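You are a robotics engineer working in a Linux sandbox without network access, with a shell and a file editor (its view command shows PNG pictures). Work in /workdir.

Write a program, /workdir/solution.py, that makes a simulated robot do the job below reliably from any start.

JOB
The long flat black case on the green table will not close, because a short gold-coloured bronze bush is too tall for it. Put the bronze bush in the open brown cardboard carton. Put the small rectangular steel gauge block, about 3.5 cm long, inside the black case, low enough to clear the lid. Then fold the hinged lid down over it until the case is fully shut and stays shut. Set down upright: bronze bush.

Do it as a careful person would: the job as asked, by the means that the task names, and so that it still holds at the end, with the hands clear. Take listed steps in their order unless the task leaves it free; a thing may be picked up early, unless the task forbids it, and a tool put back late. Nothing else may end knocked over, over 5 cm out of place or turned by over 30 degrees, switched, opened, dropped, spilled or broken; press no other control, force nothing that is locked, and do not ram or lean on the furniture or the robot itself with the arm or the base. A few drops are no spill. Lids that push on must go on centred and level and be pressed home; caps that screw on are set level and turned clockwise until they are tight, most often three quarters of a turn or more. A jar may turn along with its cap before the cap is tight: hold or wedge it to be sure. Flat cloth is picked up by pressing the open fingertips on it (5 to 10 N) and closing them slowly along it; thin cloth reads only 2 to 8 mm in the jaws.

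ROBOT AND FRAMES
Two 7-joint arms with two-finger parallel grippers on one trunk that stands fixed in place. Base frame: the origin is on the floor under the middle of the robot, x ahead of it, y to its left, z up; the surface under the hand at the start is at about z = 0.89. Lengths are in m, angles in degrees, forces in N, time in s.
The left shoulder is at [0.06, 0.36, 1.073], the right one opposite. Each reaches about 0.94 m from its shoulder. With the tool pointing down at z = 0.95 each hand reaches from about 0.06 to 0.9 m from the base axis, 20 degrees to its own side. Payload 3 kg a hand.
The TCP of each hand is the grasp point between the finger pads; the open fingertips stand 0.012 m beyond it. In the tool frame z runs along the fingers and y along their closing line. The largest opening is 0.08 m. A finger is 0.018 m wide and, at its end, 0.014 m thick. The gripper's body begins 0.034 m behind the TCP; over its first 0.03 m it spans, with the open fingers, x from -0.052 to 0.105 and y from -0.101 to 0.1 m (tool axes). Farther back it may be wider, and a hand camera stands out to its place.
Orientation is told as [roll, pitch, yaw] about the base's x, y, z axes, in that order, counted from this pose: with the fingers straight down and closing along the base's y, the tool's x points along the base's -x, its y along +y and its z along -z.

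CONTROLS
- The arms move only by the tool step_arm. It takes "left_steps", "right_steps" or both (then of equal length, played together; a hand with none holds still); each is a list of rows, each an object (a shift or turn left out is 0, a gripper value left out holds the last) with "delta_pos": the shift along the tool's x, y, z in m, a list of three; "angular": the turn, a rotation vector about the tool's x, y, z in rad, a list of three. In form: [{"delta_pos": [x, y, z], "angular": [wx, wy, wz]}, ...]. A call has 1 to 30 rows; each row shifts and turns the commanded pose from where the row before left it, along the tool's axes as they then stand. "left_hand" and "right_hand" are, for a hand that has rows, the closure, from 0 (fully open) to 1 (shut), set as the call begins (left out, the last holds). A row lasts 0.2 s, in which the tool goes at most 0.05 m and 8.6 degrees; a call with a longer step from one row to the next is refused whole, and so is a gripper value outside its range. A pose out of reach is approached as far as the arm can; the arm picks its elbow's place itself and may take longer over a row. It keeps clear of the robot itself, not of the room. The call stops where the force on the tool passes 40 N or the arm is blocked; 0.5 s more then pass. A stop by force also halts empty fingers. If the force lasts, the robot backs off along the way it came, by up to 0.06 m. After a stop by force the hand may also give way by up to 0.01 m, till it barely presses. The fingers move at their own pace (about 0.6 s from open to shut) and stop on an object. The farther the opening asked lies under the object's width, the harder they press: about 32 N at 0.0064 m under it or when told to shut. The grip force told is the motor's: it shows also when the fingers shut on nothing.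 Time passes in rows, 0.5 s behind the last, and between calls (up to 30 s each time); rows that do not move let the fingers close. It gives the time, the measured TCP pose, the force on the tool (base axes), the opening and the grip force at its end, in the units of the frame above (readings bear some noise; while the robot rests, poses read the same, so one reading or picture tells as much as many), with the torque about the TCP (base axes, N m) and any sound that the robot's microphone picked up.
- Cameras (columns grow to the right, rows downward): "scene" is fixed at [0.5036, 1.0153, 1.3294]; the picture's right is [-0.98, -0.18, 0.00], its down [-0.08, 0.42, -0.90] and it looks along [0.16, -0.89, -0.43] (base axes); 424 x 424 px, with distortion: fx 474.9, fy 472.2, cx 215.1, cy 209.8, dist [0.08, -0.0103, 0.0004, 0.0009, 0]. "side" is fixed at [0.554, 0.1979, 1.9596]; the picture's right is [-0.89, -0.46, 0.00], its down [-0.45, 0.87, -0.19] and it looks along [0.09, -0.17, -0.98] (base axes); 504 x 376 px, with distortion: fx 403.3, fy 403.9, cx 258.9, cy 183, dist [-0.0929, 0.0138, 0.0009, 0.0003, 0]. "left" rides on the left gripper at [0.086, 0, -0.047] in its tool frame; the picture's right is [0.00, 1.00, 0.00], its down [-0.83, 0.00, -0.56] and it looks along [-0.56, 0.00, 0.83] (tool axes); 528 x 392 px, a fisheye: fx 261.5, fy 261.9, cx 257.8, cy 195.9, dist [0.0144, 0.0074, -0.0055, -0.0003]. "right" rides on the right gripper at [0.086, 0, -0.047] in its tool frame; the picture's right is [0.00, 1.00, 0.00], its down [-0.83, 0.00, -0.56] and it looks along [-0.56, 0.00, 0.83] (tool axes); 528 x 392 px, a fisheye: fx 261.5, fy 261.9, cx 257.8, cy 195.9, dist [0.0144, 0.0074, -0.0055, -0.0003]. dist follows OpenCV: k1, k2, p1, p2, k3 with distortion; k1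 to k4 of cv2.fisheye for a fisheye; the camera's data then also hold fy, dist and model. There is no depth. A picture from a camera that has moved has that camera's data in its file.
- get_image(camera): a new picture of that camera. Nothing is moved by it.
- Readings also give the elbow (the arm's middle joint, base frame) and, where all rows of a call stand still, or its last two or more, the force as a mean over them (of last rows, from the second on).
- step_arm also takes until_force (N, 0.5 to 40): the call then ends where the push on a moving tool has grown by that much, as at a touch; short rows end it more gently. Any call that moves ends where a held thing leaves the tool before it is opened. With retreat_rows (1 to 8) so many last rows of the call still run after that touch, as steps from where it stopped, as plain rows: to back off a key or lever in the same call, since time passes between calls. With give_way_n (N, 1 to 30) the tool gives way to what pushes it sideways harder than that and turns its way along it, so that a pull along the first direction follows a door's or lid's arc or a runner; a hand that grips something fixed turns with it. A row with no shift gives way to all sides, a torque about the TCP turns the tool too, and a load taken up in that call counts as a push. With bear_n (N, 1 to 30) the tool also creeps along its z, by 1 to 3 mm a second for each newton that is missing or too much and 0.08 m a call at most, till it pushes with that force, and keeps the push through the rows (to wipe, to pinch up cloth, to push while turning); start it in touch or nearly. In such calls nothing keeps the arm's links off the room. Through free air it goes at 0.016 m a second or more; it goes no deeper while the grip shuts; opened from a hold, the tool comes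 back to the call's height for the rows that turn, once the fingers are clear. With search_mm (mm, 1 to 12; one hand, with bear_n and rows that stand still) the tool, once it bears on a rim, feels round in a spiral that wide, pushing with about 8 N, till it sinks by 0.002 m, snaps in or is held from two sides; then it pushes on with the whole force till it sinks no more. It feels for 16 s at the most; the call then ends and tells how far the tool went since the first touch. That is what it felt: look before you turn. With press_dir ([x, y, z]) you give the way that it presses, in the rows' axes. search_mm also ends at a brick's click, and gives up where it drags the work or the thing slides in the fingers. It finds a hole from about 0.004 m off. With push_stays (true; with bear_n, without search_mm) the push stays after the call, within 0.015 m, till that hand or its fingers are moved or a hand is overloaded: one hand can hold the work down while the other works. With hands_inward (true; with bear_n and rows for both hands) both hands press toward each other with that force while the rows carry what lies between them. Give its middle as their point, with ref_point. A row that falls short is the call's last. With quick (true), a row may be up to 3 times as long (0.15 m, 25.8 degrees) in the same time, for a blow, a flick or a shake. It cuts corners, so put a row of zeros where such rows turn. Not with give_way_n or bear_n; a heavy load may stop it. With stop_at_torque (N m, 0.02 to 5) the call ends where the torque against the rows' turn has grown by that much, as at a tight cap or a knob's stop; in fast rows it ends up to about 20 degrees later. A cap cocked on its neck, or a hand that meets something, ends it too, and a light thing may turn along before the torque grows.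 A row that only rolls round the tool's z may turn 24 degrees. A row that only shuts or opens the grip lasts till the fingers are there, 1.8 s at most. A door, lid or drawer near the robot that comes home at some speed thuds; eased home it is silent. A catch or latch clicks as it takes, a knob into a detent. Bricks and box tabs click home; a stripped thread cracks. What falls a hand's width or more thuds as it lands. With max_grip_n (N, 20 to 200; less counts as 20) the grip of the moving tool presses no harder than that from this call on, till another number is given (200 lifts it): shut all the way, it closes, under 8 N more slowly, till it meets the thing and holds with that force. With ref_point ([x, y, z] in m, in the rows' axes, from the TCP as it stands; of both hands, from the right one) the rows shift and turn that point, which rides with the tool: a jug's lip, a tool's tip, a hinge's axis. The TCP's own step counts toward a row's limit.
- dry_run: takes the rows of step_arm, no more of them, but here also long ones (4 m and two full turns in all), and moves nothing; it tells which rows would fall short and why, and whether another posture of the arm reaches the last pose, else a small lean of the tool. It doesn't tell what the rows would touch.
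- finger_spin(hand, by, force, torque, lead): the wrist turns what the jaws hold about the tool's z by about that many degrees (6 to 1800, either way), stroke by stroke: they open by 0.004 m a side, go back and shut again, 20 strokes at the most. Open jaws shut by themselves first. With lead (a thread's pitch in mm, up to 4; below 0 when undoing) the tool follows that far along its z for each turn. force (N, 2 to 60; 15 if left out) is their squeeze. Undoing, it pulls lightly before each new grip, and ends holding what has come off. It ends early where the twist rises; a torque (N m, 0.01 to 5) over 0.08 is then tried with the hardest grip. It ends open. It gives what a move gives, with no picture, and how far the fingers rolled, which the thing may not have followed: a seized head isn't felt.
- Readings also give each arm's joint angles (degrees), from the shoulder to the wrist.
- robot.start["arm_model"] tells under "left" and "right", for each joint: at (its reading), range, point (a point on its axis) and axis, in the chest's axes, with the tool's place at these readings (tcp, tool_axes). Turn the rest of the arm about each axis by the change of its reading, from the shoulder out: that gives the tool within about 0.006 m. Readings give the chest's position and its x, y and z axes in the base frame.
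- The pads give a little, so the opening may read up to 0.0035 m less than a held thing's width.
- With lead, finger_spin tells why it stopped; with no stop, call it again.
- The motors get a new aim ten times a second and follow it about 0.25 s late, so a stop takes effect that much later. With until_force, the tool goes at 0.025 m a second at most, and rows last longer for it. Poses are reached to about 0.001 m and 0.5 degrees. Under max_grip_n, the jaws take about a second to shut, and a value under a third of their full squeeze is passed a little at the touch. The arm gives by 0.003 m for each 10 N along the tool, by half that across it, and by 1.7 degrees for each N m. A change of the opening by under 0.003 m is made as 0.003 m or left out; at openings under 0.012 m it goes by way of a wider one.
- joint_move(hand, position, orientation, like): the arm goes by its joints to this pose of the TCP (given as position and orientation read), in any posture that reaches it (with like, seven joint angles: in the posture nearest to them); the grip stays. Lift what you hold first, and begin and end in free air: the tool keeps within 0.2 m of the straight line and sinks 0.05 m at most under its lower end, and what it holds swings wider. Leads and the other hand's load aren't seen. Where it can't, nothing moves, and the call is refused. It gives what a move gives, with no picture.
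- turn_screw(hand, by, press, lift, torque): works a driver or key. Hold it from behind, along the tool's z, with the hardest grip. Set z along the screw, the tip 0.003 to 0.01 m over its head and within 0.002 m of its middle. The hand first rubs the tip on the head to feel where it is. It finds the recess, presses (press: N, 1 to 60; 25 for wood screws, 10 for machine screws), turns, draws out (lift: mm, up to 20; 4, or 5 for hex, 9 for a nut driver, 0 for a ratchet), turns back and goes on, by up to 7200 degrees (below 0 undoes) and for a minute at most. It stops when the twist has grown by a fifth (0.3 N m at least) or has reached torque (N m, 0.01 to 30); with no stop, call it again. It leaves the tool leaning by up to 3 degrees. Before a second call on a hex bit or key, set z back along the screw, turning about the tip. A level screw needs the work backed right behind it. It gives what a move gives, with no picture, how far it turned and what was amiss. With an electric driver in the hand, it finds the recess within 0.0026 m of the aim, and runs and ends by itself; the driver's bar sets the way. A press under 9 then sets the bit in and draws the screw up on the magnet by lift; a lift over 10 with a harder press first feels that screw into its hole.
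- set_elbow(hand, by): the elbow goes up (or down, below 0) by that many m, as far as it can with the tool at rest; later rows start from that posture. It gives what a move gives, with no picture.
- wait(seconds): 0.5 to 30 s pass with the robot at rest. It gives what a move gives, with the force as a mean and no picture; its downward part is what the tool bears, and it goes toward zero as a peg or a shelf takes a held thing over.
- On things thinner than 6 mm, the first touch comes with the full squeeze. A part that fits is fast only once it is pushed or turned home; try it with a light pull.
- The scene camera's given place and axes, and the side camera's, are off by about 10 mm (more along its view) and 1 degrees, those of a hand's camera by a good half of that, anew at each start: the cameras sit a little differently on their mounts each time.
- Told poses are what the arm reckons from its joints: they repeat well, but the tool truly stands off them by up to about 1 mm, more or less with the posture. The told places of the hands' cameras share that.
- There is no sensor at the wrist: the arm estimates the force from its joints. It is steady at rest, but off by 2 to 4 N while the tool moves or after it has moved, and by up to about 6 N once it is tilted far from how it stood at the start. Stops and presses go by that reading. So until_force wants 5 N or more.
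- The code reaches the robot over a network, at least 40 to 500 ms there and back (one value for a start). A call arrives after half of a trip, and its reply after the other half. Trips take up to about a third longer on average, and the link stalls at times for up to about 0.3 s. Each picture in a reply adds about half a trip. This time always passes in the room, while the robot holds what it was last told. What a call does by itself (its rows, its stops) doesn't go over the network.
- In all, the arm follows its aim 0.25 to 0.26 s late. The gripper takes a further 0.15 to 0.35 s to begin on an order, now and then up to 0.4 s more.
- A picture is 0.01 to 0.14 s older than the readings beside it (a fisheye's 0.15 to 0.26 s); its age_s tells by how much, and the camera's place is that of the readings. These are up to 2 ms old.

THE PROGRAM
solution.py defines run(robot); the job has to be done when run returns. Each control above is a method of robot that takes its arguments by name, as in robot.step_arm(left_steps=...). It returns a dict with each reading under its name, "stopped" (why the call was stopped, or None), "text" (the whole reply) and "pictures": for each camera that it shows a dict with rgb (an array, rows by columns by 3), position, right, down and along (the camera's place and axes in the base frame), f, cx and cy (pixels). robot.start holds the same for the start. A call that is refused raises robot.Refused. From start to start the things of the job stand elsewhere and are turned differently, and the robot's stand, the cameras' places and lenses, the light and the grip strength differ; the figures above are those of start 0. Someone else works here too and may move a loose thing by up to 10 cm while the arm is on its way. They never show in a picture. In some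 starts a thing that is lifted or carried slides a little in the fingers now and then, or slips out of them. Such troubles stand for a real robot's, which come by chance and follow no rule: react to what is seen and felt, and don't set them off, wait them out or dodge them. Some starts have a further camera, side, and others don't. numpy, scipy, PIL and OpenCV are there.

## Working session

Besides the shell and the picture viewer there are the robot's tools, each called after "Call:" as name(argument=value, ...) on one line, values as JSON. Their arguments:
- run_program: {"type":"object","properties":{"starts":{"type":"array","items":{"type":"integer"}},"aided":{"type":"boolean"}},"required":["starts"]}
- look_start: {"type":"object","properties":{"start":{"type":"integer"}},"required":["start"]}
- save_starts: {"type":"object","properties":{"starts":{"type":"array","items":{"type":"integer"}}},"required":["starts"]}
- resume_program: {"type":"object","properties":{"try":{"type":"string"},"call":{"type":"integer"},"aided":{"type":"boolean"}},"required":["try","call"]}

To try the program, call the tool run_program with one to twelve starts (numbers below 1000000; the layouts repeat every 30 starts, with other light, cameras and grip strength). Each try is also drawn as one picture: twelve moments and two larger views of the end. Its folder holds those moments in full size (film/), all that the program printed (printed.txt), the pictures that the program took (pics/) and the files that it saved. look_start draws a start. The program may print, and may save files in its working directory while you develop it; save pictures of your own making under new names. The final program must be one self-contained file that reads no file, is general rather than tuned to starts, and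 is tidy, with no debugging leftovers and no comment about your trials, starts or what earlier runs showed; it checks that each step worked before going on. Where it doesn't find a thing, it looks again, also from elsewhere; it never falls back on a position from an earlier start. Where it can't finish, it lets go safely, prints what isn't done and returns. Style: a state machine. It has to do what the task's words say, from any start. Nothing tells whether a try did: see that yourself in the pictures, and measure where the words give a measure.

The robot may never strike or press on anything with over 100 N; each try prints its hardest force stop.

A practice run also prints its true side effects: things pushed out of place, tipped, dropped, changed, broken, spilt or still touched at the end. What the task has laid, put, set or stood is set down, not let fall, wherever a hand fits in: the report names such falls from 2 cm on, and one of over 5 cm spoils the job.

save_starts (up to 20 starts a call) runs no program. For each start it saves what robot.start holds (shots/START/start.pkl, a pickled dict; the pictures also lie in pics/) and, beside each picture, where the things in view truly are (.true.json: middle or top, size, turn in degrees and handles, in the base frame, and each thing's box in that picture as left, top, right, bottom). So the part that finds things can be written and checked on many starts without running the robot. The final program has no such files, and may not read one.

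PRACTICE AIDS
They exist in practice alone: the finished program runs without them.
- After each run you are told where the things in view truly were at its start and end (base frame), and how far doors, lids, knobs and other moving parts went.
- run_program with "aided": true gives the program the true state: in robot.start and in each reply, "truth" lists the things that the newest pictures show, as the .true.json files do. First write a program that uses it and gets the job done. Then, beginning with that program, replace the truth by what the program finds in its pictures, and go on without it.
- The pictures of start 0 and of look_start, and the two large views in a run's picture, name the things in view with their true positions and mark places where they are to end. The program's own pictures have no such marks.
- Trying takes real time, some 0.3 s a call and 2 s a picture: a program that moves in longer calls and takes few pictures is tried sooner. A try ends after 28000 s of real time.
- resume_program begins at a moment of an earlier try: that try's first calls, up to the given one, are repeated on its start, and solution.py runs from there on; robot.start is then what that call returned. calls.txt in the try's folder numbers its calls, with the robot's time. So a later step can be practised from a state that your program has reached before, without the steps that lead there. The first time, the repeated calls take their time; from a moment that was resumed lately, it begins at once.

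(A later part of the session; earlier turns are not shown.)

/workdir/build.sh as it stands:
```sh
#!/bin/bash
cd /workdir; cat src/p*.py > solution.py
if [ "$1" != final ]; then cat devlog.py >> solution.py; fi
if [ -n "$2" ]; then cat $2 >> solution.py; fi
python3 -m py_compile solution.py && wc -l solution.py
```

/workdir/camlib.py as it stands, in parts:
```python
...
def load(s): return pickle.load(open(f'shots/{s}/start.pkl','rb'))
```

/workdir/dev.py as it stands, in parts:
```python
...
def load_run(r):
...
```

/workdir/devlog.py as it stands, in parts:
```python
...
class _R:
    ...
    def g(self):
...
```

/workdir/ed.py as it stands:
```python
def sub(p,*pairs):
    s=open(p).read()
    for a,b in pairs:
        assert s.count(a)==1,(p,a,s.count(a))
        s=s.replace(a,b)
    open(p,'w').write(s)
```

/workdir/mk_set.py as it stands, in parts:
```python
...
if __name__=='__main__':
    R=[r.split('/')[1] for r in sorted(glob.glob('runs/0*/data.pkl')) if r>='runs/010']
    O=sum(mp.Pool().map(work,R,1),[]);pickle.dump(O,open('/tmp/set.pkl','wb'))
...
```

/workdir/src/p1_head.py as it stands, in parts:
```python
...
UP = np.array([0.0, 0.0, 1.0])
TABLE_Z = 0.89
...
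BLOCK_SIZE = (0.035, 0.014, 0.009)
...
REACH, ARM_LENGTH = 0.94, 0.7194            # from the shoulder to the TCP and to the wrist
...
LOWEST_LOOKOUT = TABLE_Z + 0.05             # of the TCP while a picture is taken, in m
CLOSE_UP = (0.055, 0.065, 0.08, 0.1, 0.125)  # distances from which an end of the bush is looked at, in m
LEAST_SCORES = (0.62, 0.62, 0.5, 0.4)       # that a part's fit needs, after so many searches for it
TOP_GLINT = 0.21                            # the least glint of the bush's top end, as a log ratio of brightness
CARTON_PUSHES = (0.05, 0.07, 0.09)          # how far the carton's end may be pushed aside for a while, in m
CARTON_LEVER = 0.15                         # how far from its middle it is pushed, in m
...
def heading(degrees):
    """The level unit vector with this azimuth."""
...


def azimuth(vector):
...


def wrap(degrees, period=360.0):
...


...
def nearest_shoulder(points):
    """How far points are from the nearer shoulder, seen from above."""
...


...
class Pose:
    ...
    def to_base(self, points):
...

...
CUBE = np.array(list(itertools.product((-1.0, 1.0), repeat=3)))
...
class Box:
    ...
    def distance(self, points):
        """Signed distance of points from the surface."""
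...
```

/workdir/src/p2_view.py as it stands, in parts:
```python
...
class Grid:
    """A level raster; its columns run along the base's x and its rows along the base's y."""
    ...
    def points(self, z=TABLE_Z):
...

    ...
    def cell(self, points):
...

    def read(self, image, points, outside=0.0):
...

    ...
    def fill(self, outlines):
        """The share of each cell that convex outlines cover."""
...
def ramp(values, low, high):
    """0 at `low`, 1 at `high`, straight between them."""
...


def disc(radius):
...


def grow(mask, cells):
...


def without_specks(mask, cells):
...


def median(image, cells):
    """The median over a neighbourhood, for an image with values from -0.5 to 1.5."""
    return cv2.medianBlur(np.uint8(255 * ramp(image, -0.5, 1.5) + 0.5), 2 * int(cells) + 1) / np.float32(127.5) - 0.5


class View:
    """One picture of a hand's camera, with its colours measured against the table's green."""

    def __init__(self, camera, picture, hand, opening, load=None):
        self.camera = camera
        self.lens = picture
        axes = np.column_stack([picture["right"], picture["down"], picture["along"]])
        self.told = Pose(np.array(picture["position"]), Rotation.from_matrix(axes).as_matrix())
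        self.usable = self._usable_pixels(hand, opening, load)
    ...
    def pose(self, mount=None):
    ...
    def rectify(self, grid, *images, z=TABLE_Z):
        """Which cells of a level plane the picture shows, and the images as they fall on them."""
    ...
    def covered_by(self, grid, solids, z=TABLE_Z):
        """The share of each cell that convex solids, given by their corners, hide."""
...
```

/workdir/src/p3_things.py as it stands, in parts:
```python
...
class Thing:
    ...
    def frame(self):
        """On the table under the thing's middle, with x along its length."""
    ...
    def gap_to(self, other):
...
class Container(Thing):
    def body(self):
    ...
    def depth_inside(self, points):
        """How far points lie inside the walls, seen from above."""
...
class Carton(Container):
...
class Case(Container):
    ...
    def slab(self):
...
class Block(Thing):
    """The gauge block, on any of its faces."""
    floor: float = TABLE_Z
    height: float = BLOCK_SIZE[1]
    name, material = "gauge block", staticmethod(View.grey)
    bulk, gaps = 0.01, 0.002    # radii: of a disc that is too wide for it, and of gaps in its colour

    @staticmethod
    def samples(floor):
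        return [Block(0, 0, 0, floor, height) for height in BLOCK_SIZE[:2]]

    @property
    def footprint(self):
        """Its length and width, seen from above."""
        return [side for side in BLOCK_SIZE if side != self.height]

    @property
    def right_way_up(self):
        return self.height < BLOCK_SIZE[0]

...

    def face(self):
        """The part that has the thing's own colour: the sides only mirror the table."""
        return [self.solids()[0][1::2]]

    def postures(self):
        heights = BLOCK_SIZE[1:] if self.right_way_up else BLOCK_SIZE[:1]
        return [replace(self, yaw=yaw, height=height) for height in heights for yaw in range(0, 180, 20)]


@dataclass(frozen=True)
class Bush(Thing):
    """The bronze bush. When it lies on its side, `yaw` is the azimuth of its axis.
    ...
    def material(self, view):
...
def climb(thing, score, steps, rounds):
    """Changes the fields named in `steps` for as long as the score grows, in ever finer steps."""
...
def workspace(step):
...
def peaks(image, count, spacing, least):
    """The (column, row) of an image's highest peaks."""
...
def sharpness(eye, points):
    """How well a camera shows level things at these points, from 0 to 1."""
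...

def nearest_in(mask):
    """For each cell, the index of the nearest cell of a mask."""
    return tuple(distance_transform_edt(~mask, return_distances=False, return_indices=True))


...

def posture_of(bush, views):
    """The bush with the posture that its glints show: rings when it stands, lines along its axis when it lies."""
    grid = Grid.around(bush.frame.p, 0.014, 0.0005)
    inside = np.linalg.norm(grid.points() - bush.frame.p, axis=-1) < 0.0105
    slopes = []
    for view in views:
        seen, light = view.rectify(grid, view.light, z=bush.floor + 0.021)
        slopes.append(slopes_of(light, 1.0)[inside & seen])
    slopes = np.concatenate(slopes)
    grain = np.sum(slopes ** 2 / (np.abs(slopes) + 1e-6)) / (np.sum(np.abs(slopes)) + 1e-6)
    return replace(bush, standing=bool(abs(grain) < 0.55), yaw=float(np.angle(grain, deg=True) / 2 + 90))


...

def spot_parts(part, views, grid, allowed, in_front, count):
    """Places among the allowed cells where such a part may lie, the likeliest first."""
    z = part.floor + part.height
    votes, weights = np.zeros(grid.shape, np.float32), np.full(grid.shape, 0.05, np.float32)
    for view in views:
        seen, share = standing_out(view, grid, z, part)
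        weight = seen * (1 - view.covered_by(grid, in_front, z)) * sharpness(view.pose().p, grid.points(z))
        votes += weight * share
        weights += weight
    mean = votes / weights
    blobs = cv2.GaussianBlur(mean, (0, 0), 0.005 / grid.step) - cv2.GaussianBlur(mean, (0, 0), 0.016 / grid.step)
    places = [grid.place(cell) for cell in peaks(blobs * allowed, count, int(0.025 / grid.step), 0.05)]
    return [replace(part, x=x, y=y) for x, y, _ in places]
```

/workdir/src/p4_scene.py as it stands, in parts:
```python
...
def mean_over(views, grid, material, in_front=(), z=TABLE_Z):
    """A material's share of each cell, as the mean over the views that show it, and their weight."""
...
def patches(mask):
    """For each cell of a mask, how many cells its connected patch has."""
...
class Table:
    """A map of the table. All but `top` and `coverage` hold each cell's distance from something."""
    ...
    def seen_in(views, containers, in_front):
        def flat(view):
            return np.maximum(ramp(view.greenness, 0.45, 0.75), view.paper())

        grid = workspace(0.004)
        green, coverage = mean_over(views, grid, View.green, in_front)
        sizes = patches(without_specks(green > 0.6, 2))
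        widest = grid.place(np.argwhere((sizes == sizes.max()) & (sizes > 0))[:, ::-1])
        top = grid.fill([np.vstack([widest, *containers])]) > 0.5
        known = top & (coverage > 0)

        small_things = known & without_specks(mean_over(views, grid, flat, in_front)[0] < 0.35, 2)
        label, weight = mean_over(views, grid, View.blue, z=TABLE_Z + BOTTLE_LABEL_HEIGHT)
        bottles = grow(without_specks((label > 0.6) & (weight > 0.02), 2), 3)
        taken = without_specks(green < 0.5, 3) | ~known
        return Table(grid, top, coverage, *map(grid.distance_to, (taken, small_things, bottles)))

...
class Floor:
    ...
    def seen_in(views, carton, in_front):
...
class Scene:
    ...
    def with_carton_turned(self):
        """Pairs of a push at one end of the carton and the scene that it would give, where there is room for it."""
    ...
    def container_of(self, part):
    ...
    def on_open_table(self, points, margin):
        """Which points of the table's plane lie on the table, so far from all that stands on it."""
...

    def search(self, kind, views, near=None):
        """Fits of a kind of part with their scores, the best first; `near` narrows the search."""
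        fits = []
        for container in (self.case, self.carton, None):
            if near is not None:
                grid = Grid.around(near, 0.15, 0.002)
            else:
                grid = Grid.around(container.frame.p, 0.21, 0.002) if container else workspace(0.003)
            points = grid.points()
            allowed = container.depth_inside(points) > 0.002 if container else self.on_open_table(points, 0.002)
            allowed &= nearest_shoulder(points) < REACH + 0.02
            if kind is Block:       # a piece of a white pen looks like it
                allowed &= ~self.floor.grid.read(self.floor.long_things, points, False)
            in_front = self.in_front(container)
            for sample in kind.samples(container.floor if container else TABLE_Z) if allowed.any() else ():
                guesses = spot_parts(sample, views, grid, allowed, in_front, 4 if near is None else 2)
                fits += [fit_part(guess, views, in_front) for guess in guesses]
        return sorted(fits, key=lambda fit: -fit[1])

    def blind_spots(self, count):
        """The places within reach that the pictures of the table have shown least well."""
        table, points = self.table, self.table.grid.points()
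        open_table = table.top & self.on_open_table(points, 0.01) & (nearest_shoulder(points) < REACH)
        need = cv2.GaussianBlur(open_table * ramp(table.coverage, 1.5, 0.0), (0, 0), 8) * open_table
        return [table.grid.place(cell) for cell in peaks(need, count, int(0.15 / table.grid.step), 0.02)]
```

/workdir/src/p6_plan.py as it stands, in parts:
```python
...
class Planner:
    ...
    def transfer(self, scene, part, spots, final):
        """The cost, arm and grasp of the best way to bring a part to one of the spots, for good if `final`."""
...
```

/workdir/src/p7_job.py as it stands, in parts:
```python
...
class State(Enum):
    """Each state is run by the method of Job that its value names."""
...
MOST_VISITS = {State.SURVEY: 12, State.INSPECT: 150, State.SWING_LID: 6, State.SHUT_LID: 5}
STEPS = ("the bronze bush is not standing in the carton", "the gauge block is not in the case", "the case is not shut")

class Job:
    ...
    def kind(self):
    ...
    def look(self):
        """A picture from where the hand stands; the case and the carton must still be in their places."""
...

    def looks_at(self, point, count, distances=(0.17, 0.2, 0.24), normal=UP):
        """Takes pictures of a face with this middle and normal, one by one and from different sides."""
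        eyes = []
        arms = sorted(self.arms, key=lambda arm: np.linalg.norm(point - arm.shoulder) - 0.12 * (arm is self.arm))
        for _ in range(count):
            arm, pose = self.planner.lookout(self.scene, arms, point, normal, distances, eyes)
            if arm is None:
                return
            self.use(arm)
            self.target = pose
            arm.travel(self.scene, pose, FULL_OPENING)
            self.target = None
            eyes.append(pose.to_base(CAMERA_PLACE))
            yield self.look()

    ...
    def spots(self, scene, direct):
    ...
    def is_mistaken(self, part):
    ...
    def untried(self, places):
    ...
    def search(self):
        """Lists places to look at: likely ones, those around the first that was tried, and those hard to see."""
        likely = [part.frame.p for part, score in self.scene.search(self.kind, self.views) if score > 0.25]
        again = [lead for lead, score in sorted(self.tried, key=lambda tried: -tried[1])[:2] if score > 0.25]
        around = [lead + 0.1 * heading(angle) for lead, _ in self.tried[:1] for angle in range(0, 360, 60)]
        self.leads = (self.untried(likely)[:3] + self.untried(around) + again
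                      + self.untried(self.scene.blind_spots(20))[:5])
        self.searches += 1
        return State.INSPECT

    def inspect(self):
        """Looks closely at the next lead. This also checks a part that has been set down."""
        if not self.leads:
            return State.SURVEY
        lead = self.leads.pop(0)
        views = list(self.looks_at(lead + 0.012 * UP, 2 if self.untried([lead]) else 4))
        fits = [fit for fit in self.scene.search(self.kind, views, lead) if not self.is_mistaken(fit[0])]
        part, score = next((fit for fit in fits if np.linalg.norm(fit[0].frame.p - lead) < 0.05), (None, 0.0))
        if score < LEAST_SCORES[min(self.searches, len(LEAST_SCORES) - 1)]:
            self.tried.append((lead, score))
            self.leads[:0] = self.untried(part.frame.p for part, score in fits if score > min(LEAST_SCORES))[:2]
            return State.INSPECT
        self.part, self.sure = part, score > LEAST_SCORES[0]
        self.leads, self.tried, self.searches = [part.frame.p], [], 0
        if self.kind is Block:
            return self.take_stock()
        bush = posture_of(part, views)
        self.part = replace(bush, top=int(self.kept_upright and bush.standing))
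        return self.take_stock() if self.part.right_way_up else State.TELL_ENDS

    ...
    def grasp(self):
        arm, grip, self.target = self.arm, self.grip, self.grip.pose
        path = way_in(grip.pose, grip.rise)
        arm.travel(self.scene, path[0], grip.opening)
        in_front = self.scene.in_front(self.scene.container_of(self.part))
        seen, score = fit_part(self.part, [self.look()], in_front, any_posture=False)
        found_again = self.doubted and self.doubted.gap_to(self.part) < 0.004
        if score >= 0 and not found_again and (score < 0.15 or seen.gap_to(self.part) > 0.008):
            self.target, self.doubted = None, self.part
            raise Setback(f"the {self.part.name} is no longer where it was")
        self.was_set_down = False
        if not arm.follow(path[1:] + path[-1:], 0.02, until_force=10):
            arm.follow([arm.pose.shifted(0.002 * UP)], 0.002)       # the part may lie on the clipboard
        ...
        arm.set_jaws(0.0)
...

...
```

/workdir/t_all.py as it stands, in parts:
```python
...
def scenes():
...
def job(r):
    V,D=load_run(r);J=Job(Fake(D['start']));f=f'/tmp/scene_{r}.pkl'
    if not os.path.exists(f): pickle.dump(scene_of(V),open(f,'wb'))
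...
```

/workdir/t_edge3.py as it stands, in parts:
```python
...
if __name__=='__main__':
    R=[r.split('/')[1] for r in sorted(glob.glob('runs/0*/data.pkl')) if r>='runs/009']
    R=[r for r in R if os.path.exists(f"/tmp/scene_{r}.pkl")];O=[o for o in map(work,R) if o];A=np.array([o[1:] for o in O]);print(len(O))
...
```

```bash
cd /workdir && cp -r src /tmp/src_before_edge && python3 - <<'E'
from ed import sub
s=open('src/p2_view.py').read()
a=s.index('def median(');b=s.index('class View:');s=s[:a]+s[b:]
open('src/p2_view.py','w').write(s)
s=open('src/p3_things.py').read()
a=s.index('def nearest_in');b=s.index('def posture_of')
s=s[:a]+'''def weights_of(view, grid, z, in_front):
    """How well a view shows each cell of a level plane, with these solids in front of it."""
    return (1 - view.covered_by(grid, in_front, z)) * sharpness(view.pose().p, grid.points(z)).astype(np.float32)


def shows(view, part, in_front):
    """Whether a view shows most of a part."""
    grid, z = Grid.around(part.frame.p, 0.04, 0.002), part.floor + part.height
    outline = view.covered_by(grid, part.solids(), z)
    open_sight = view.rectify(grid, z=z)[0] * (1 - view.covered_by(grid, in_front, z))
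    return np.vdot(outline, open_sight) > 0.7 * outline.sum()


def standing_out(view, grid, z, part):
    """Which cells the view shows, and how much each belongs to a small patch of the part's material."""
    seen, *images = view.rectify(grid, part.material(view), view.greenness / 0.7, view.light / 0.7,
                                 view.yellowness / 0.5, z=z)
    nearest_seen = tuple(distance_transform_edt(~seen, return_distances=False, return_indices=True))
    share, *channels = (image[nearest_seen] for image in images)    # a wide thing may go on beyond the picture
    brush = disc(part.bulk / grid.step)
    contrast = np.zeros(grid.shape, np.float32)
    for channel in channels:
        ground = [cv2.morphologyEx(cv2.morphologyEx(channel, first, brush), second, brush)
                  for first, second in itertools.permutations((cv2.MORPH_OPEN, cv2.MORPH_CLOSE))]
        contrast += (channel - sum(ground) / 2) ** 2
    narrow = share - cv2.morphologyEx(share, cv2.MORPH_OPEN, brush)
    share = seen * np.maximum(narrow, share * ramp(np.sqrt(contrast), 0.3, 0.8))
    return seen, cv2.morphologyEx(share, cv2.MORPH_CLOSE, disc(part.gaps / grid.step))


def spot_parts(part, views, grid, allowed, in_front, count):
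    """Such parts at the allowed cells where their colour stands out, the likeliest first."""
    z = part.floor + part.height
    votes, weights = np.zeros(grid.shape, np.float32), np.full(grid.shape, 0.05, np.float32)
    for view in views:
        seen, share = standing_out(view, grid, z, part)
        weight = seen * weights_of(view, grid, z, in_front)
        votes += weight * share
        weights += weight
    mean = votes / weights
    blobs = cv2.GaussianBlur(mean, (0, 0), 0.005 / grid.step) - cv2.GaussianBlur(mean, (0, 0), 0.016 / grid.step)
    places = [grid.place(cell) for cell in peaks(blobs * allowed, count, int(0.025 / grid.step), 0.05)]
    return [replace(part, x=x, y=y) for x, y, _ in places]


def fit_bush(guess, views, in_front, any_posture):
    """Fits the bush to its golden patch in the pictures. Returns it with a score from 0 to 1."""
    z = guess.floor + guess.height
    grid = Grid.around(guess.frame.p, 0.065, 0.001)
    maps = []
    for view in views:
        if shows(view, guess, in_front):
            seen, share = standing_out(view, grid, z, guess)
            open_sight = seen * (1 - view.covered_by(grid, in_front, z))
            maps.append((view, float(sharpness(view.pose().p, guess.frame.p)), open_sight, share * open_sight))
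    total = sum(weight for _, weight, _, _ in maps)
    if total < 0.05:
        return guess, 0.0

    def overlap(bush):
        """The overlap of the bush's outline and the cells that stand out, over their union nearby."""
        solids, value = bush.solids(), 0.0
        for view, weight, open_sight, share in maps:
            outline = view.covered_by(grid, solids, z)
            around = np.minimum(4 * cv2.blur(outline, (17, 17)), 1) * (1 - outline)
            value += weight * np.vdot(outline, share) / (np.vdot(outline, open_sight) + np.vdot(around, share) + 1)
        return float(value / total)

    def spill(bush, direction):
        """How much the patch goes on beyond the bush in a direction, as it does on a longer thing."""
        shift = 0.011 * heading(bush.yaw + direction)
        beyond, value = replace(bush, x=bush.x + shift[0], y=bush.y + shift[1]), 0.0
        for view, weight, open_sight, share in maps:
            strip = view.covered_by(grid, beyond.solids(), z) * ~grow(view.covered_by(grid, bush.solids(), z) > 0, 2)
            value += weight * np.vdot(strip, share) / (np.vdot(strip, open_sight) + 10)
        return float(value / total)

    starts = sorted(guess.postures(), key=overlap)[-3:] if any_posture else [guess]
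    bush, score = max((climb(start, overlap, dict(x=0.003, y=0.003, yaw=10.0), 4) for start in starts),
                      key=lambda fit: fit[1])
    return bush, score * (1 - max(spill(bush, direction) for direction in range(0, 360, 45)) ** 2)


def slopes_of(image, blur):
    """The gradient of an image, as complex numbers."""
    along_y, along_x = np.gradient(cv2.GaussianBlur(image, (0, 0), blur))
    return along_x + 1j * along_y


def edges_in(views, grid, z, in_front):
    """The edges on a level plane, as complex numbers with twice their normal's angle, and the share of grey."""
    edges, greys, weights = 0.0, 0.0, 0.05
    for view in views:
        seen, grey, *images = view.rectify(grid, view.grey(), view.light, view.greenness / 2, z=z)
        slopes = [slopes_of(image, 0.0004 / grid.step) / grid.step for image in images]
        energy = cv2.GaussianBlur(sum(np.abs(slope) ** 2 for slope in slopes), (0, 0), 0.0015 / grid.step)
        crests = sum(slope ** 2 for slope in slopes) / (energy + 400)
        weight = seen * weights_of(view, grid, z, in_front)
        edges, greys, weights = (edges + weight * crests / np.maximum(np.abs(crests), 1), greys + weight * grey,
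                                 weights + weight)
    return edges / weights, greys / weights


def outline_scores(block, grid, edges, grey):
    """For each cell, how well the edges outline a grey top face of such a block there, from 0 to about 1."""
    length, width = block.footprint
    turn = cv2.getRotationMatrix2D(((grid.shape[0] - 1) / 2,) * 2, block.yaw, 1)
    crosswise, grey = (cv2.warpAffine(np.float32(image), turn, grid.shape)
                       for image in ((edges * np.exp(-2j * np.radians(block.yaw))).real, grey))

    def means(image, size, places):
        """The image's means over rectangles of this size, at places in the block's frame."""
        blurred = cv2.blur(image, [2 * int(side / grid.step / 2) + 1 for side in size])
        return [cv2.warpAffine(blurred, np.column_stack([np.eye(2), np.divide(place, -grid.step)]), grid.shape)
                for place in places]

    corners = CUBE[::2, :2]
    sides = (means(-crosswise, (length / 2, 0), corners * (length / 4, width / 2))
             + means(crosswise, (0, width - 0.0015), [(-length / 2, 0), (length / 2, 0)]))
    beyond = means(-crosswise, (0.007, 0), corners * (length / 2 + 0.006, width / 2))
    running_on = np.maximum(np.maximum(beyond[0] + beyond[1], beyond[2] + beyond[3]), 0)
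    scores = 0.94 * np.mean(sides, axis=0) + 0.31 * np.min(sides, axis=0) - 0.19 * running_on
    scores *= ramp(means(grey, (length - 0.005, width - 0.005), [(0, 0)])[0], 0.2, 0.7)
    return cv2.warpAffine(scores, turn, grid.shape, flags=cv2.INTER_LINEAR | cv2.WARP_INVERSE_MAP)


def fit_blocks(guess, views, in_front, any_posture, radius, count):
    """The blocks within a radius whose top faces fit the edges in the pictures best, each with its score."""
    grid = Grid.around(guess.frame.p, radius + 0.025, 0.00075)
    near = np.linalg.norm(grid.points() - guess.frame.p, axis=-1) < radius
    fits = []
    for height in BLOCK_SIZE if any_posture else [guess.height]:
        edges, grey = edges_in(views, grid, guess.floor + height, in_front)
        blocks = [replace(guess, yaw=yaw, height=height) for yaw in range(0, 180, 5)]
        scores = np.array([outline_scores(block, grid, edges, grey) for block in blocks])
        for column, row in peaks(scores.max(axis=0) * near, count, int(0.015 / grid.step), 0.0):
            x, y, _ = grid.place((column, row))
            best = np.argmax(scores[:, row, column])
            fits.append((replace(blocks[best], x=x, y=y), float(scores[best, row, column])))
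    return fits


def fit_part(guess, views, in_front, any_posture=True):
    """Fits a part to the pictures, close to a guess. Returns it with a score from 0 to about 1."""
    if isinstance(guess, Bush):
        return fit_bush(guess, views, in_front, any_posture)
    return max(fit_blocks(guess, views, in_front, any_posture, 0.014, 1), key=lambda fit: fit[1])


'''+s[b:]
a=s.rindex('def spot_parts');s=s[:a].rstrip()+'\n'
open('src/p3_things.py','w').write(s)
sub('src/p3_things.py',('''    @staticmethod
    def samples(floor):
        return [Block(0, 0, 0, floor, height) for height in BLOCK_SIZE[:2]]

''',''),('''
    def face(self):
        """The part that has the thing's own colour: the sides only mirror the table."""
        return [self.solids()[0][1::2]]

    def postures(self):
        heights = BLOCK_SIZE[1:] if self.right_way_up else BLOCK_SIZE[:1]
        return [replace(self, yaw=yaw, height=height) for height in heights for yaw in range(0, 180, 20)]
''',''),('''    @staticmethod
    def samples(floor):
        return [Bush(0, 0, 0, floor)]

''',''),('''    def face(self):
        return self.solids()

''',''))
s=open('src/p4_scene.py').read()
a=s.index('    def search(');b=s.index('    def blind_spots')
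s=s[:a]+'''    def may_hold(self, container, kind, points):
        """At which points such a part may lie within reach: in a container, or on the table if that is None."""
        allowed = container.depth_inside(points) > 0.002 if container else self.on_open_table(points, 0.002)
        if kind is Block:       # a piece of a white pen looks like it
            allowed &= ~self.floor.grid.read(self.floor.long_things, points, False)
        return allowed & (nearest_shoulder(points) < REACH + 0.02)

    def search(self, kind, views, near=None):
        """Fits of a kind of part with their scores, the best first; `near` narrows the search."""
        fits = []
        for container in (self.case, self.carton, None):
            if near is not None:
                grid = Grid.around(near, 0.15, 0.002)
            else:
                grid = Grid.around(container.frame.p, 0.21, 0.002) if container else workspace(0.003)
            allowed = self.may_hold(container, kind, grid.points())
            if not allowed.any():
                continue
            in_front, floor = self.in_front(container), container.floor if container else TABLE_Z
            if kind is Block and near is not None:      # its colour does not stand out on paper
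                found = fit_blocks(Block(*near[:2], 0, floor), views, in_front, True, 0.12, 3)
            else:
                guesses = spot_parts(kind(0, 0, 0, floor), views, grid, allowed, in_front, 4 if near is None else 2)
                found = [fit_part(guess, views, in_front) for guess in guesses]
            fits += [fit for fit in found if grid.read(allowed, fit[0].frame.p, False)]
        return sorted(fits, key=lambda fit: -fit[1])

'''+s[b:]
open('src/p4_scene.py','w').write(s)
E
cat > t_edge4.py <<'E'
from t_all import *
cv2.setNumThreads(1)
def work(O):
    r=O[0]['r'];V,D=load_run(r);S=job(r).scene;out=[]
    for o in O:
        t=o['truth'];tp=np.array(t.get('now',t['centre']));fits=S.search(Block,[V[i] for i in o['pics']],o['lead'])
        d=lambda q:np.hypot(q.x-tp[0],q.y-tp[1]);near=lambda q:np.linalg.norm(q.frame.p-o['lead'])<0.05
        there=np.linalg.norm(tp[:2]-o['lead'][:2])
        tr=next(((s,q) for q,s in fits if d(q)<0.018),(0,None));fa=next(((s,q) for q,s in fits if d(q)>=0.018 and near(q)),(0,None));ff=next(((s,q) for q,s in fits if d(q)>=0.018),(0,None))
        q=tr[1];h=t['foot_top_z'][1]-t['foot_top_z'][0]
        out.append(dict(r=r,pic=o['pics'][0],there=there,true=tr[0],err=q and d(q),herr=q and q.height-h,q=q,false=fa[0],fq=fa[1],far=ff[0]))
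    return out
if __name__=='__main__':
    O=pickle.load(open('/tmp/set.pkl','rb'));G={}
    for o in O: G.setdefault(o['r'],[]).append(o)
    J=[g[i:i+30] for g in G.values() for i in range(0,len(g),30)]
    R=sum(mp.get_context('spawn').Pool(2).map(work,J,1),[]);pickle.dump(R,open('/tmp/edge.pkl','wb'))
    T=sorted([x for x in R if x['there']<0.045],key=lambda x:x['true'])
    print('true pct',np.percentile([x['true'] for x in T],[2,5,10,25,50]).round(2),'false pct',np.percentile([x['false'] for x in R],[90,97,99,100]).round(2),'far',np.percentile([x['far'] for x in R],[50,90,97,100]).round(2))
    print('true far',sorted(round(x['true'],2) for x in R if 0.045<x['there']<0.115))
    print(' true',[(round(x['true'],2),x['r'][:3]+x['r'][9:],x['pic']) for x in T[:10]])
    print(' err',[(round(x['err']*1e3,1),round(x['herr']*1e3),round(x['true'],2),x['r'][:3]+x['r'][9:],x['pic']) for x in sorted([x for x in T if x['q']],key=lambda x:-x['err'])[:7]],'herr',sum(abs(x['herr'])>0.003 for x in T if x['q']))
    for on in (0,1): print(' false',[(round(x['false'],2),x['r'][:3]+x['r'][9:],x['pic'],round(x['fq'].x,3),round(x['fq'].y,3)) for x in sorted([x for x in R if x['fq'] and (x['fq'].height>0.02)==on],key=lambda x:-x['false'])[:6]])
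E
cat > /tmp/one.py <<'E'
import sys;sys.path.insert(0,'/workdir')
from t_edge4 import *
O=pickle.load(open('/tmp/set.pkl','rb'));t=time.time();print(work(O[:2]),time.time()-t)
E
timeout 100 python3 /tmp/one.py
```

```text
[{'r': '011_start41', 'pic': 23, 'there': np.float64(0.0017240584514824678), 'true': 0.9065805673599243, 'err': np.float64(0.0012440161752882257), 'herr': -1.214306433183765e-17, 'q': Block(x=np.float64(0.6307761515054215), y=np.float64(-0.4922230943896578), yaw=120, floor=0.89, height=0.014), 'false': 0.11176053434610367, 'fq': Block(x=np.float64(0.6367761515054216), y=np.float64(-0.5117230943896578), yaw=105, floor=0.89, height=0.035), 'far': 0.11176053434610367}, {'r': '011_start41', 'pic': 26, 'there': np.float64(0.00364313617346043), 'true': 0.9668889045715332, 'err': np.float64(0.0008521365744238061), 'herr': -1.214306433183765e-17, 'q': Block(x=np.float64(0.6285361989980109), y=np.float64(-0.4882851396136135), yaw=120, floor=0.89, height=0.014), 'false': 0.027830149978399277, 'fq': Block(x=np.float64(0.6165361989980109), y=np.float64(-0.47478513961361346), yaw=130, floor=0.89, height=0.009), 'far': 0.2486833930015564}] 6.189263343811035
```

```bash
cd /workdir && (timeout 1500 python3 t_edge4.py 2>&1 | sed 's/np.float64//g' > /tmp/edge4.txt &) ; cat > t_108.py <<'E'
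from t_all import *
for r in ('024_start108','023_start108','024_start48','008_start48','011_start78','021_start78','021_start48'):
    J=job(r);J.step=1;b=Block(0.8995,0.0255,130);J.part=b;S=J.scene
    print(r,'carton',np.round([S.carton.x,S.carton.y,S.carton.yaw],3),'tray',S.furniture[0].pose.p.round(3) if S.furniture else None)
    for push,s in S.with_carton_turned():
        c,a,g=J.planner.transfer(s,b,J.spots(s,True),True)
        if np.isfinite(c) or s.carton.y>S.carton.y and wrap(s.carton.yaw-S.carton.yaw)>0: print('   ',push,round(s.carton.y,3),round(s.carton.yaw),round(c,1),g and (a.side,round(azimuth(g.pose.axes[:,1])),g.lean))
E
python3 t_108.py
```

```text
024_start108 carton [0.694 0.16  3.562] tray [1.12  0.305 0.954]
023_start108 carton [0.694 0.16  3.75 ] tray [1.12  0.305 0.954]
024_start48 carton [0.695 0.157 3.375] tray [1.12  0.3   0.954]
008_start48 carton [0.695 0.157 3.   ] tray [1.121 0.299 0.954]
    0.05 0.182 13 7.4 ('left', -100, -35)
    0.07 0.192 16 5.0 ('left', -100, -40)
    0.09 0.202 20 5.0 ('left', -100, -40)
011_start78 carton [0.694 0.157 3.   ] tray [1.12  0.296 0.954]
    0.05 0.182 13 7.3 ('left', -100, -35)
    0.07 0.192 16 5.1 ('left', -100, -40)
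    0.09 0.202 20 5.1 ('left', -100, -40)
021_start78 carton [0.694 0.157 3.188] tray [1.12  0.3   0.954]
    0.05 0.182 13 7.1 ('left', -100, -35)
    0.07 0.192 17 5.1 ('left', -100, -40)
    0.09 0.202 20 5.1 ('left', -100, -40)
021_start48 carton [0.695 0.157 3.   ] tray [1.12  0.299 0.954]
    0.05 0.182 13 7.4 ('left', -100, -35)
    0.07 0.192 16 5.1 ('left', -100, -40)
    0.09 0.202 20 5.1 ('left', -100, -40)
```

```bash
cd /workdir && cat > t_108b.py <<'E'
from t_all import *
ims=[]
for r in ('024_start108','023_start108','024_start48','021_start48'):
    J=job(r);S=J.scene;table=S.table;others=(S.case.body(),S.case.slab(),*S.furniture)
    push,end,side=0.07,1,1
    x,y,_=S.carton.frame.to_base((0,side*push/2,0));carton=Carton(x,y,S.carton.yaw+end*side*np.degrees(push/CARTON_LEVER/2))
    points=np.vstack([np.linspace(*pair,15) for pair in itertools.combinations(carton.solids()[0],2)]);points=points[S.carton.body().distance(points)>0.015]
    gaps=[box.distance(points) for box in others]+[table.grid.read(d,points) for d in (table.small_things,table.bottles)]
    print(r,[(round(float(g.min()),3),points[np.argmin(g)].round(2)[:2].tolist()) for g in gaps[-3:]],table.grid.read(table.top,points,False).all())
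    V,D=load_run(r);g=table.grid;im=np.dstack([mean_over(V[:8],g,lambda v:v.lens['rgb'][...,k],S.in_front(None))[0] for k in (2,1,0)]).astype(np.uint8)
    im[table.small_things==0]=(0,0,255)
    for c in g.cell(points).astype(int): im[c[1],c[0]]=(255,255,0)
    ims.append(im[170:370,200:380][::-1])
cv2.imwrite('/tmp/a.png',cv2.resize(np.hstack(ims),None,fx=2.4,fy=2.4))
E
python3 t_108b.py
```

```text
024_start108 [(0.117, [0.86, 0.27]), (0.232, [0.86, 0.27]), (0.386, [0.86, 0.27])] False
023_start108 [(0.118, [0.86, 0.27]), (0.231, [0.86, 0.27]), (0.386, [0.86, 0.27])] False
024_start48 [(0.117, [0.86, 0.27]), (0.161, [0.62, 0.26]), (0.386, [0.86, 0.27])] False
021_start48 [(0.116, [0.86, 0.27]), (0.103, [0.62, 0.26]), (0.38, [0.86, 0.27])] True
```

View /tmp/a.png

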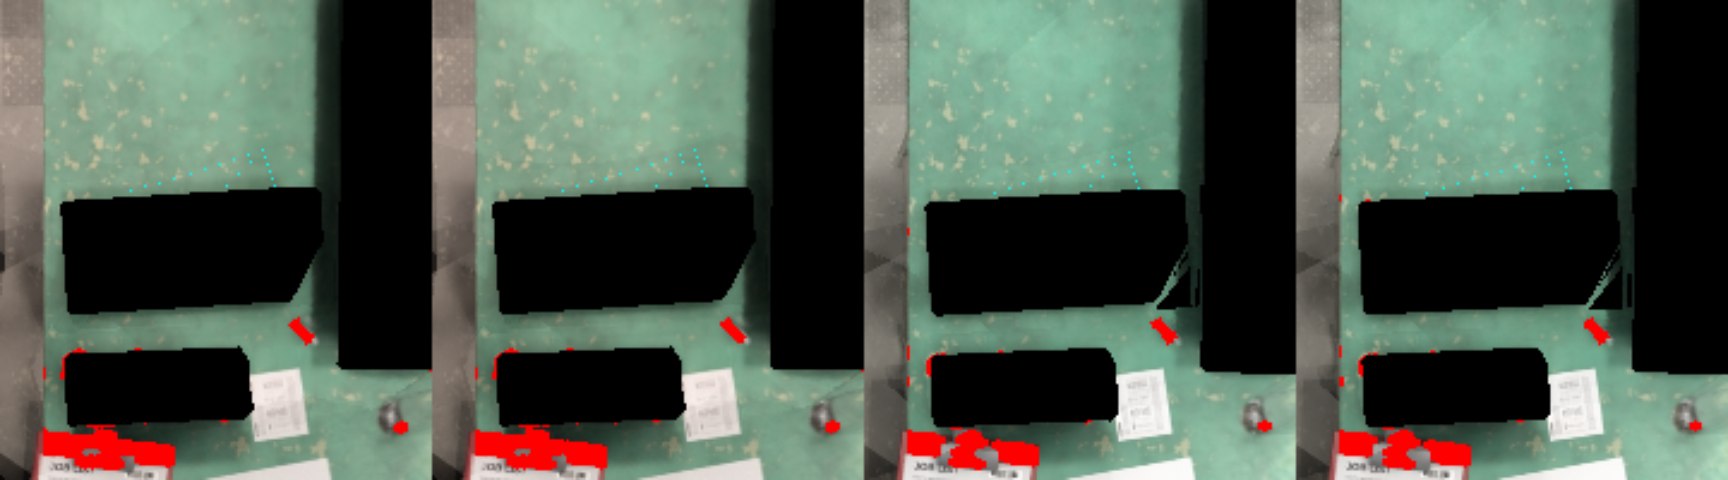

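```bash
cd /workdir && python3 - <<'E'
from ed import sub
sub('src/p4_scene.py',('''        sizes = patches(without_specks(green > 0.6, 2))
        widest = grid.place(np.argwhere((sizes == sizes.max()) & (sizes > 0))[:, ::-1])
''','''        bare = without_specks(green > 0.6, 2)
        sizes = patches(bare | grow(grid.fill(containers) > 0, 15))     # the containers may part the table in two
        widest = grid.place(np.argwhere(bare & (sizes == sizes.max()))[:, ::-1])
'''))
sub('src/p7_job.py',('''        seen, score = fit_part(self.part, [self.look()], in_front, any_posture=False)
        found_again = self.doubted and self.doubted.gap_to(self.part) < 0.004
        if score >= 0 and not found_again and (score < 0.15 or seen.gap_to(self.part) > 0.008):
''','''        view = self.look()
        seen, score = fit_part(self.part, [view], in_front, any_posture=False)
        found_again = self.doubted and self.doubted.gap_to(self.part) < 0.004
        if shows(view, self.part, in_front) and not found_again and (score < 0.2 or seen.gap_to(self.part) > 0.008):
'''))
E
cat > t_top.py <<'E'
from t_all import *
cv2.setNumThreads(1);ims=[]
for r in scenes()[:29]+['024_start108']:
    S=job(r).scene;V,D=load_run(r);W=V[:8];T=Table.seen_in(W,S.case.solids()+S.carton.solids(),S.in_front(None));g=T.grid
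    im=np.dstack([mean_over(W,g,lambda v:v.lens['rgb'][...,k],())[0] for k in (2,1,0)]).astype(np.uint8)
    for m,c in ((S.table.top,(0,0,255)),(T.top,(255,255,0))): cv2.drawContours(im,cv2.findContours(np.uint8(m),0,2)[0],-1,c,2)
    ims.append(cv2.resize(im[::-1,110:390],None,fx=.62,fy=.62,interpolation=cv2.INTER_AREA))
cv2.imwrite('/tmp/a.png',np.vstack([np.hstack(ims[i:i+10]) for i in (0,10,20)]))
E
timeout 500 python3 t_top.py; cat /tmp/edge4.txt
```

```text
(no output)
```

View /tmp/a.png

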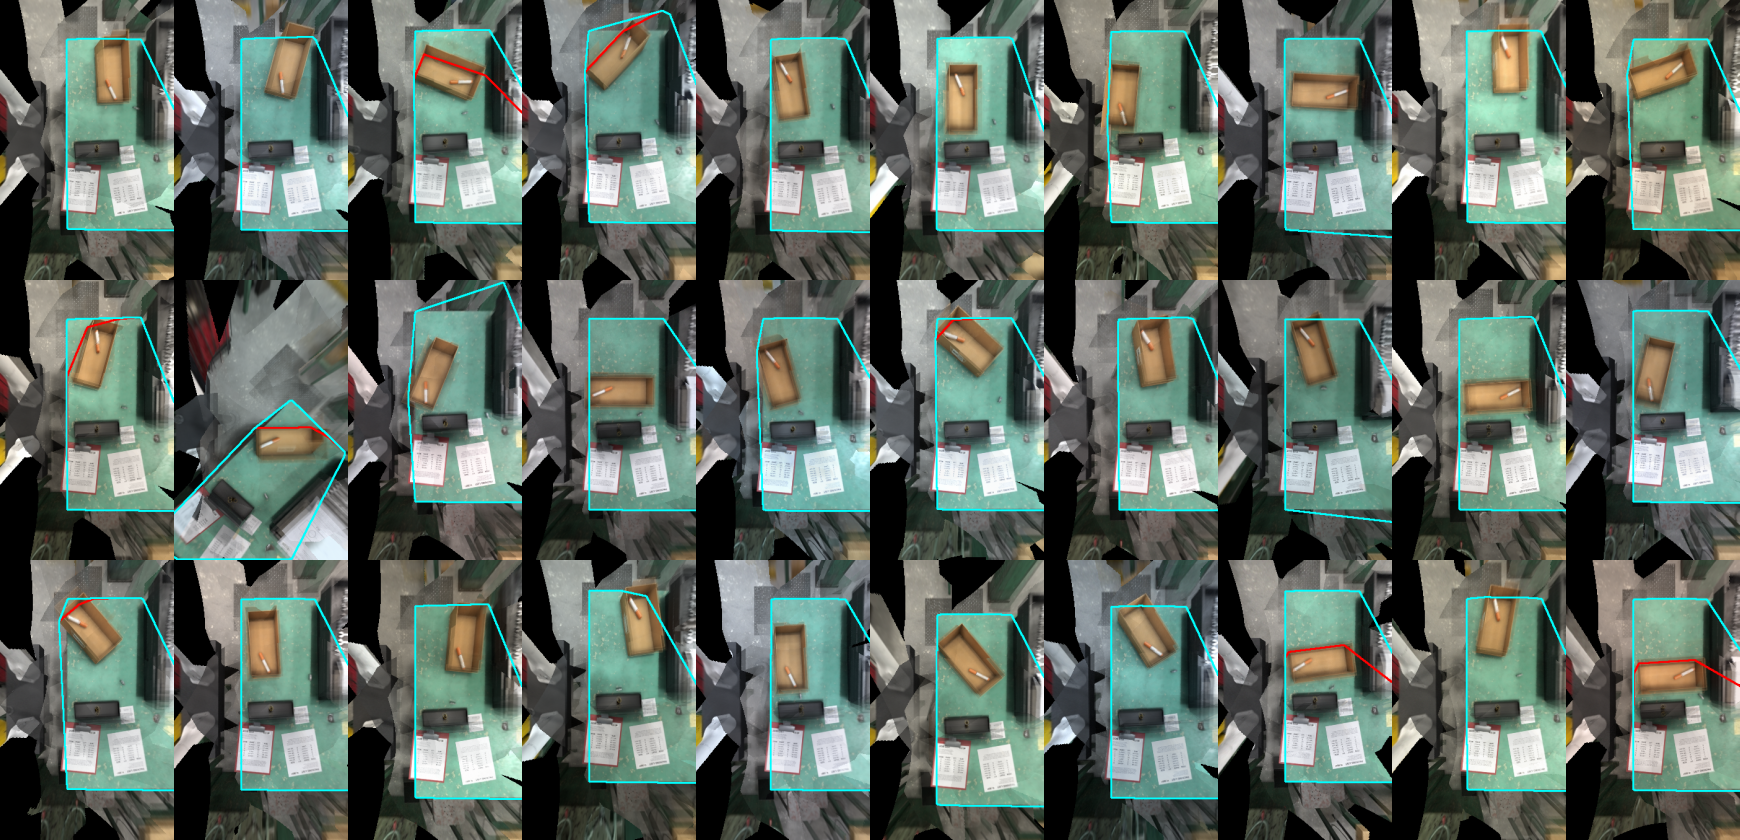

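```bash
cd /workdir && for i in $(seq 55); do [ -s /tmp/edge4.txt ] && break; sleep 10; done; cat /tmp/edge4.txt; pgrep -fa t_edge4 | head -3
```

```text
true pct [0.51 0.56 0.77 0.83 0.89] false pct [0.33 0.39 0.42 0.5 ] far [0.34 0.47 0.54 0.77]
true far [0, 0, 0.44, 0.46, 0.46, 0.47, 0.5, 0.53, 0.54, 0.55, 0.57, 0.58, 0.59, 0.61, 0.62, 0.62, 0.64, 0.64, 0.65, 0.65, 0.66, 0.72, 0.76, 0.82, 0.92, 0.95, 0.96, 1.03, 1.04]
 true [(0.46, '02448', 46), (0.49, '02448', 52), (0.5, '02448', 350), (0.52, '02448', 124), (0.53, '02448', 86), (0.55, '02448', 382), (0.55, '02448', 225), (0.59, '02448', 352), (0.63, '023102', 72), (0.67, '02393', 78)]
 err [((2.4), 0, 0.63, '023102', 72), ((2.4), 0, 0.94, '01863', 18), ((2.3), 0, 0.59, '02448', 352), ((2.0), 0, 0.5, '02448', 350), ((2.0), 0, 0.88, '01863', 14), ((2.0), 0, 0.92, '024102', 72), ((1.9), 0, 0.8, '02148', 27)] herr 0
 false [(0.5, '01141', 36, (0.301), (-0.606)), (0.42, '01141', 33, (0.301), (-0.607)), (0.4, '02448', 161, (0.641), (-0.213)), (0.4, '02448', 284, (0.641), (-0.214)), (0.39, '02448', 263, (0.677), (-0.033)), (0.38, '02448', 134, (0.681), (-0.033))]
 false [(0.49, '02042', 80, (0.649), (0.022)), (0.44, '02448', 139, (0.516), (-0.192)), (0.42, '023102', 70, (0.521), (-0.152)), (0.42, '024102', 28, (0.833), (-0.06)), (0.41, '02448', 350, (0.853), (-0.115)), (0.4, '023102', 282, (0.52), (-0.157))]
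```

```bash
cd /workdir && python3 - <<'E'
from ed import sub
sub('src/p1_head.py',('''CLOSE_UP = (0.055, 0.065, 0.08, 0.1, 0.125)  # distances from which an end of the bush is looked at, in m
LEAST_SCORES = (0.62, 0.62, 0.5, 0.4)       # that a part's fit needs, after so many searches for it
''','''FIRST_LOOK = (0.17, 0.2, 0.24)              # distances from which a part is looked at, in m
SECOND_LOOK = (0.12, 0.145, 0.17)           # the same, where the first look leaves a doubt
CLOSE_UP = (0.055, 0.065, 0.08, 0.1, 0.125)  # the same, for an end of the bush
FAINT, CLEAR = 0.38, 0.65                   # scores of a part's fit between which there is doubt
LEAST_SCORES = (0.55, 0.55, 0.48, 0.42)     # that a part's fit needs, after so many searches for it
'''))
s=open('src/p7_job.py').read()
a=s.index('''        lead = self.leads.pop(0)''');b=s.index('''        self.leads, self.tried, self.searches = [part.frame.p], [], 0''')
s=s[:a]+'''        lead, views = self.leads.pop(0), []
        aim = lead
        for count, distances in ((2, FIRST_LOOK), (3, SECOND_LOOK)):
            views += self.looks_at(aim + 0.012 * UP, count, distances)
            fits = [fit for fit in self.scene.search(self.kind, views, lead) if not self.is_mistaken(fit[0])]
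            part, score = next((fit for fit in fits if np.linalg.norm(fit[0].frame.p - lead) < 0.05), (None, 0.0))
            if not FAINT < score < CLEAR:
                break
            aim = part.frame.p
        if score < LEAST_SCORES[min(self.searches, len(LEAST_SCORES) - 1)]:
            self.tried.append((lead, score))
            self.leads[:0] = self.untried(part.frame.p for part, score in fits if score > FAINT)[:2]
            return State.INSPECT
        self.part, self.sure = part, score > CLEAR
'''+s[b:]
s=s.replace("def looks_at(self, point, count, distances=(0.17, 0.2, 0.24), normal=UP):","def looks_at(self, point, count, distances, normal=UP):")
s=s.replace("for lead, score in sorted(self.tried, key=lambda tried: -tried[1])[:2] if score > 0.25]","for lead, score in sorted(self.tried, key=lambda tried: -tried[1])[:2] if score > FAINT]")
open('src/p7_job.py','w').write(s)
E
cat > t_conf.py <<'E'
from t_all import *
import re
cv2.setNumThreads(1);out=[]
for r in [r.split('/')[1] for r in sorted(glob.glob('runs/0*/data.pkl')) if r>='runs/010']:
    if not os.path.exists(f'/tmp/scene_{r}.pkl'): continue
    V,D=load_run(r);S=job(r).scene
    for i,d in enumerate(D['views']):
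        if d['state']=='grasp' and d.get('step')==1 and 'gauge block' in d['truth']:
            t=d['truth']['gauge block'];tp=t.get('now',t['centre']);h=min(BLOCK_SIZE,key=lambda h:abs(h-np.diff(t['foot_top_z'])[0]))
            if np.linalg.norm(d['p'][:2]-tp[:2])>0.08: continue
            b=Block(tp[0],tp[1],t['yaw']+90,TABLE_Z,h);c=S.container_of(b);b=replace(b,floor=c.floor if c else TABLE_Z);f=S.in_front(c)
            q,s=fit_part(b,[V[i]],f,False);m=replace(b,x=b.x-0.02*np.sin(np.radians(b.yaw)),y=b.y+0.02*np.cos(np.radians(b.yaw)));q2,s2=fit_part(m,[V[i]],f,False)
            out.append((round(s,2),round(q.gap_to(b)*1e3,1),bool(shows(V[i],b,f)),r,i,round(s2,2),round(q2.gap_to(m)*1e3)))
print(len(out),sorted(out)[:6]);print(sorted(out,key=lambda o:-o[1])[:4]);print(sorted([o[5:] for o in out if o[6]<8])[-6:])
E
timeout 500 python3 t_conf.py | sed 's/np.float64//g'; ./build.sh; grep -n "" runs/024_start48/calls.txt | sed -n '1,2p;60,80p' | cut -c1-170
```

```text
64 [(-0.0, 55.2, False, '011_start55', 19, -0.0, 55), (-0.0, 55.2, False, '018_start85', 16, 0.0, 55), (-0.0, 55.2, False, '018_start85', 19, -0.0, 55), (-0.0, 55.2, False, '023_start115', 21, -0.0, 55), (-0.0, 55.2, False, '023_start91', 16, -0.0, 55), (0.03, 12.8, False, '018_start37', 23, 0.03, 14)]
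[(-0.0, 55.2, False, '011_start55', 19, -0.0, 55), (-0.0, 55.2, False, '018_start85', 16, 0.0, 55), (-0.0, 55.2, False, '018_start85', 19, -0.0, 55), (-0.0, 55.2, False, '023_start115', 21, -0.0, 55)]
[(0.25, 6)]
2006 solution.py
1:1 4.6 s step_arm
2:2 8.2 s step_arm
60:60 196.6 s get_image
61:61 199.5 s step_arm
62:62 199.5 s get_image
63:63 204.5 s step_arm
64:64 204.5 s get_image
65:65 208.2 s step_arm
66:66 209.7 s step_arm
67:67 212.1 s step_arm
68:68 215.8 s step_arm
69:69 216.7 s step_arm
70:70 221.6 s step_arm
71:71 221.6 s get_image
72:72 224.6 s step_arm
73:73 224.6 s get_image
74:74 228.1 s step_arm
75:75 228.1 s get_image
76:76 230.9 s step_arm
77:77 231.0 s get_image
78:78 238.1 s step_arm
79:79 240.0 s step_arm
80:80 245.3 s step_arm
```

```bash
cd /workdir && sed -i 's/^print(len(out).*/o=sorted(x for x in out if x[2]);print(len(o),o[:5]);print(sorted(o,key=lambda o:-o[1])[:3])/' t_conf.py && timeout 500 python3 t_conf.py | sed 's/np.float64//g'
```

```text
56 [(0.49, 1.5, True, '018_start37', 26, 0.2, 14), (0.52, 0.7, True, '021_start42', 19, 0.06, 14), (0.56, 13.3, True, '018_start37', 29, 0.07, 14), (0.62, 0.7, True, '020_start42', 74, 0.07, 14), (0.62, 2.7, True, '018_start63', 16, 0.05, 14)]
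[(0.56, 13.3, True, '018_start37', 29, 0.07, 14), (0.8, 3.0, True, '023_start115', 26, 0.43, 13), (0.62, 2.7, True, '018_start63', 16, 0.05, 14)]
```

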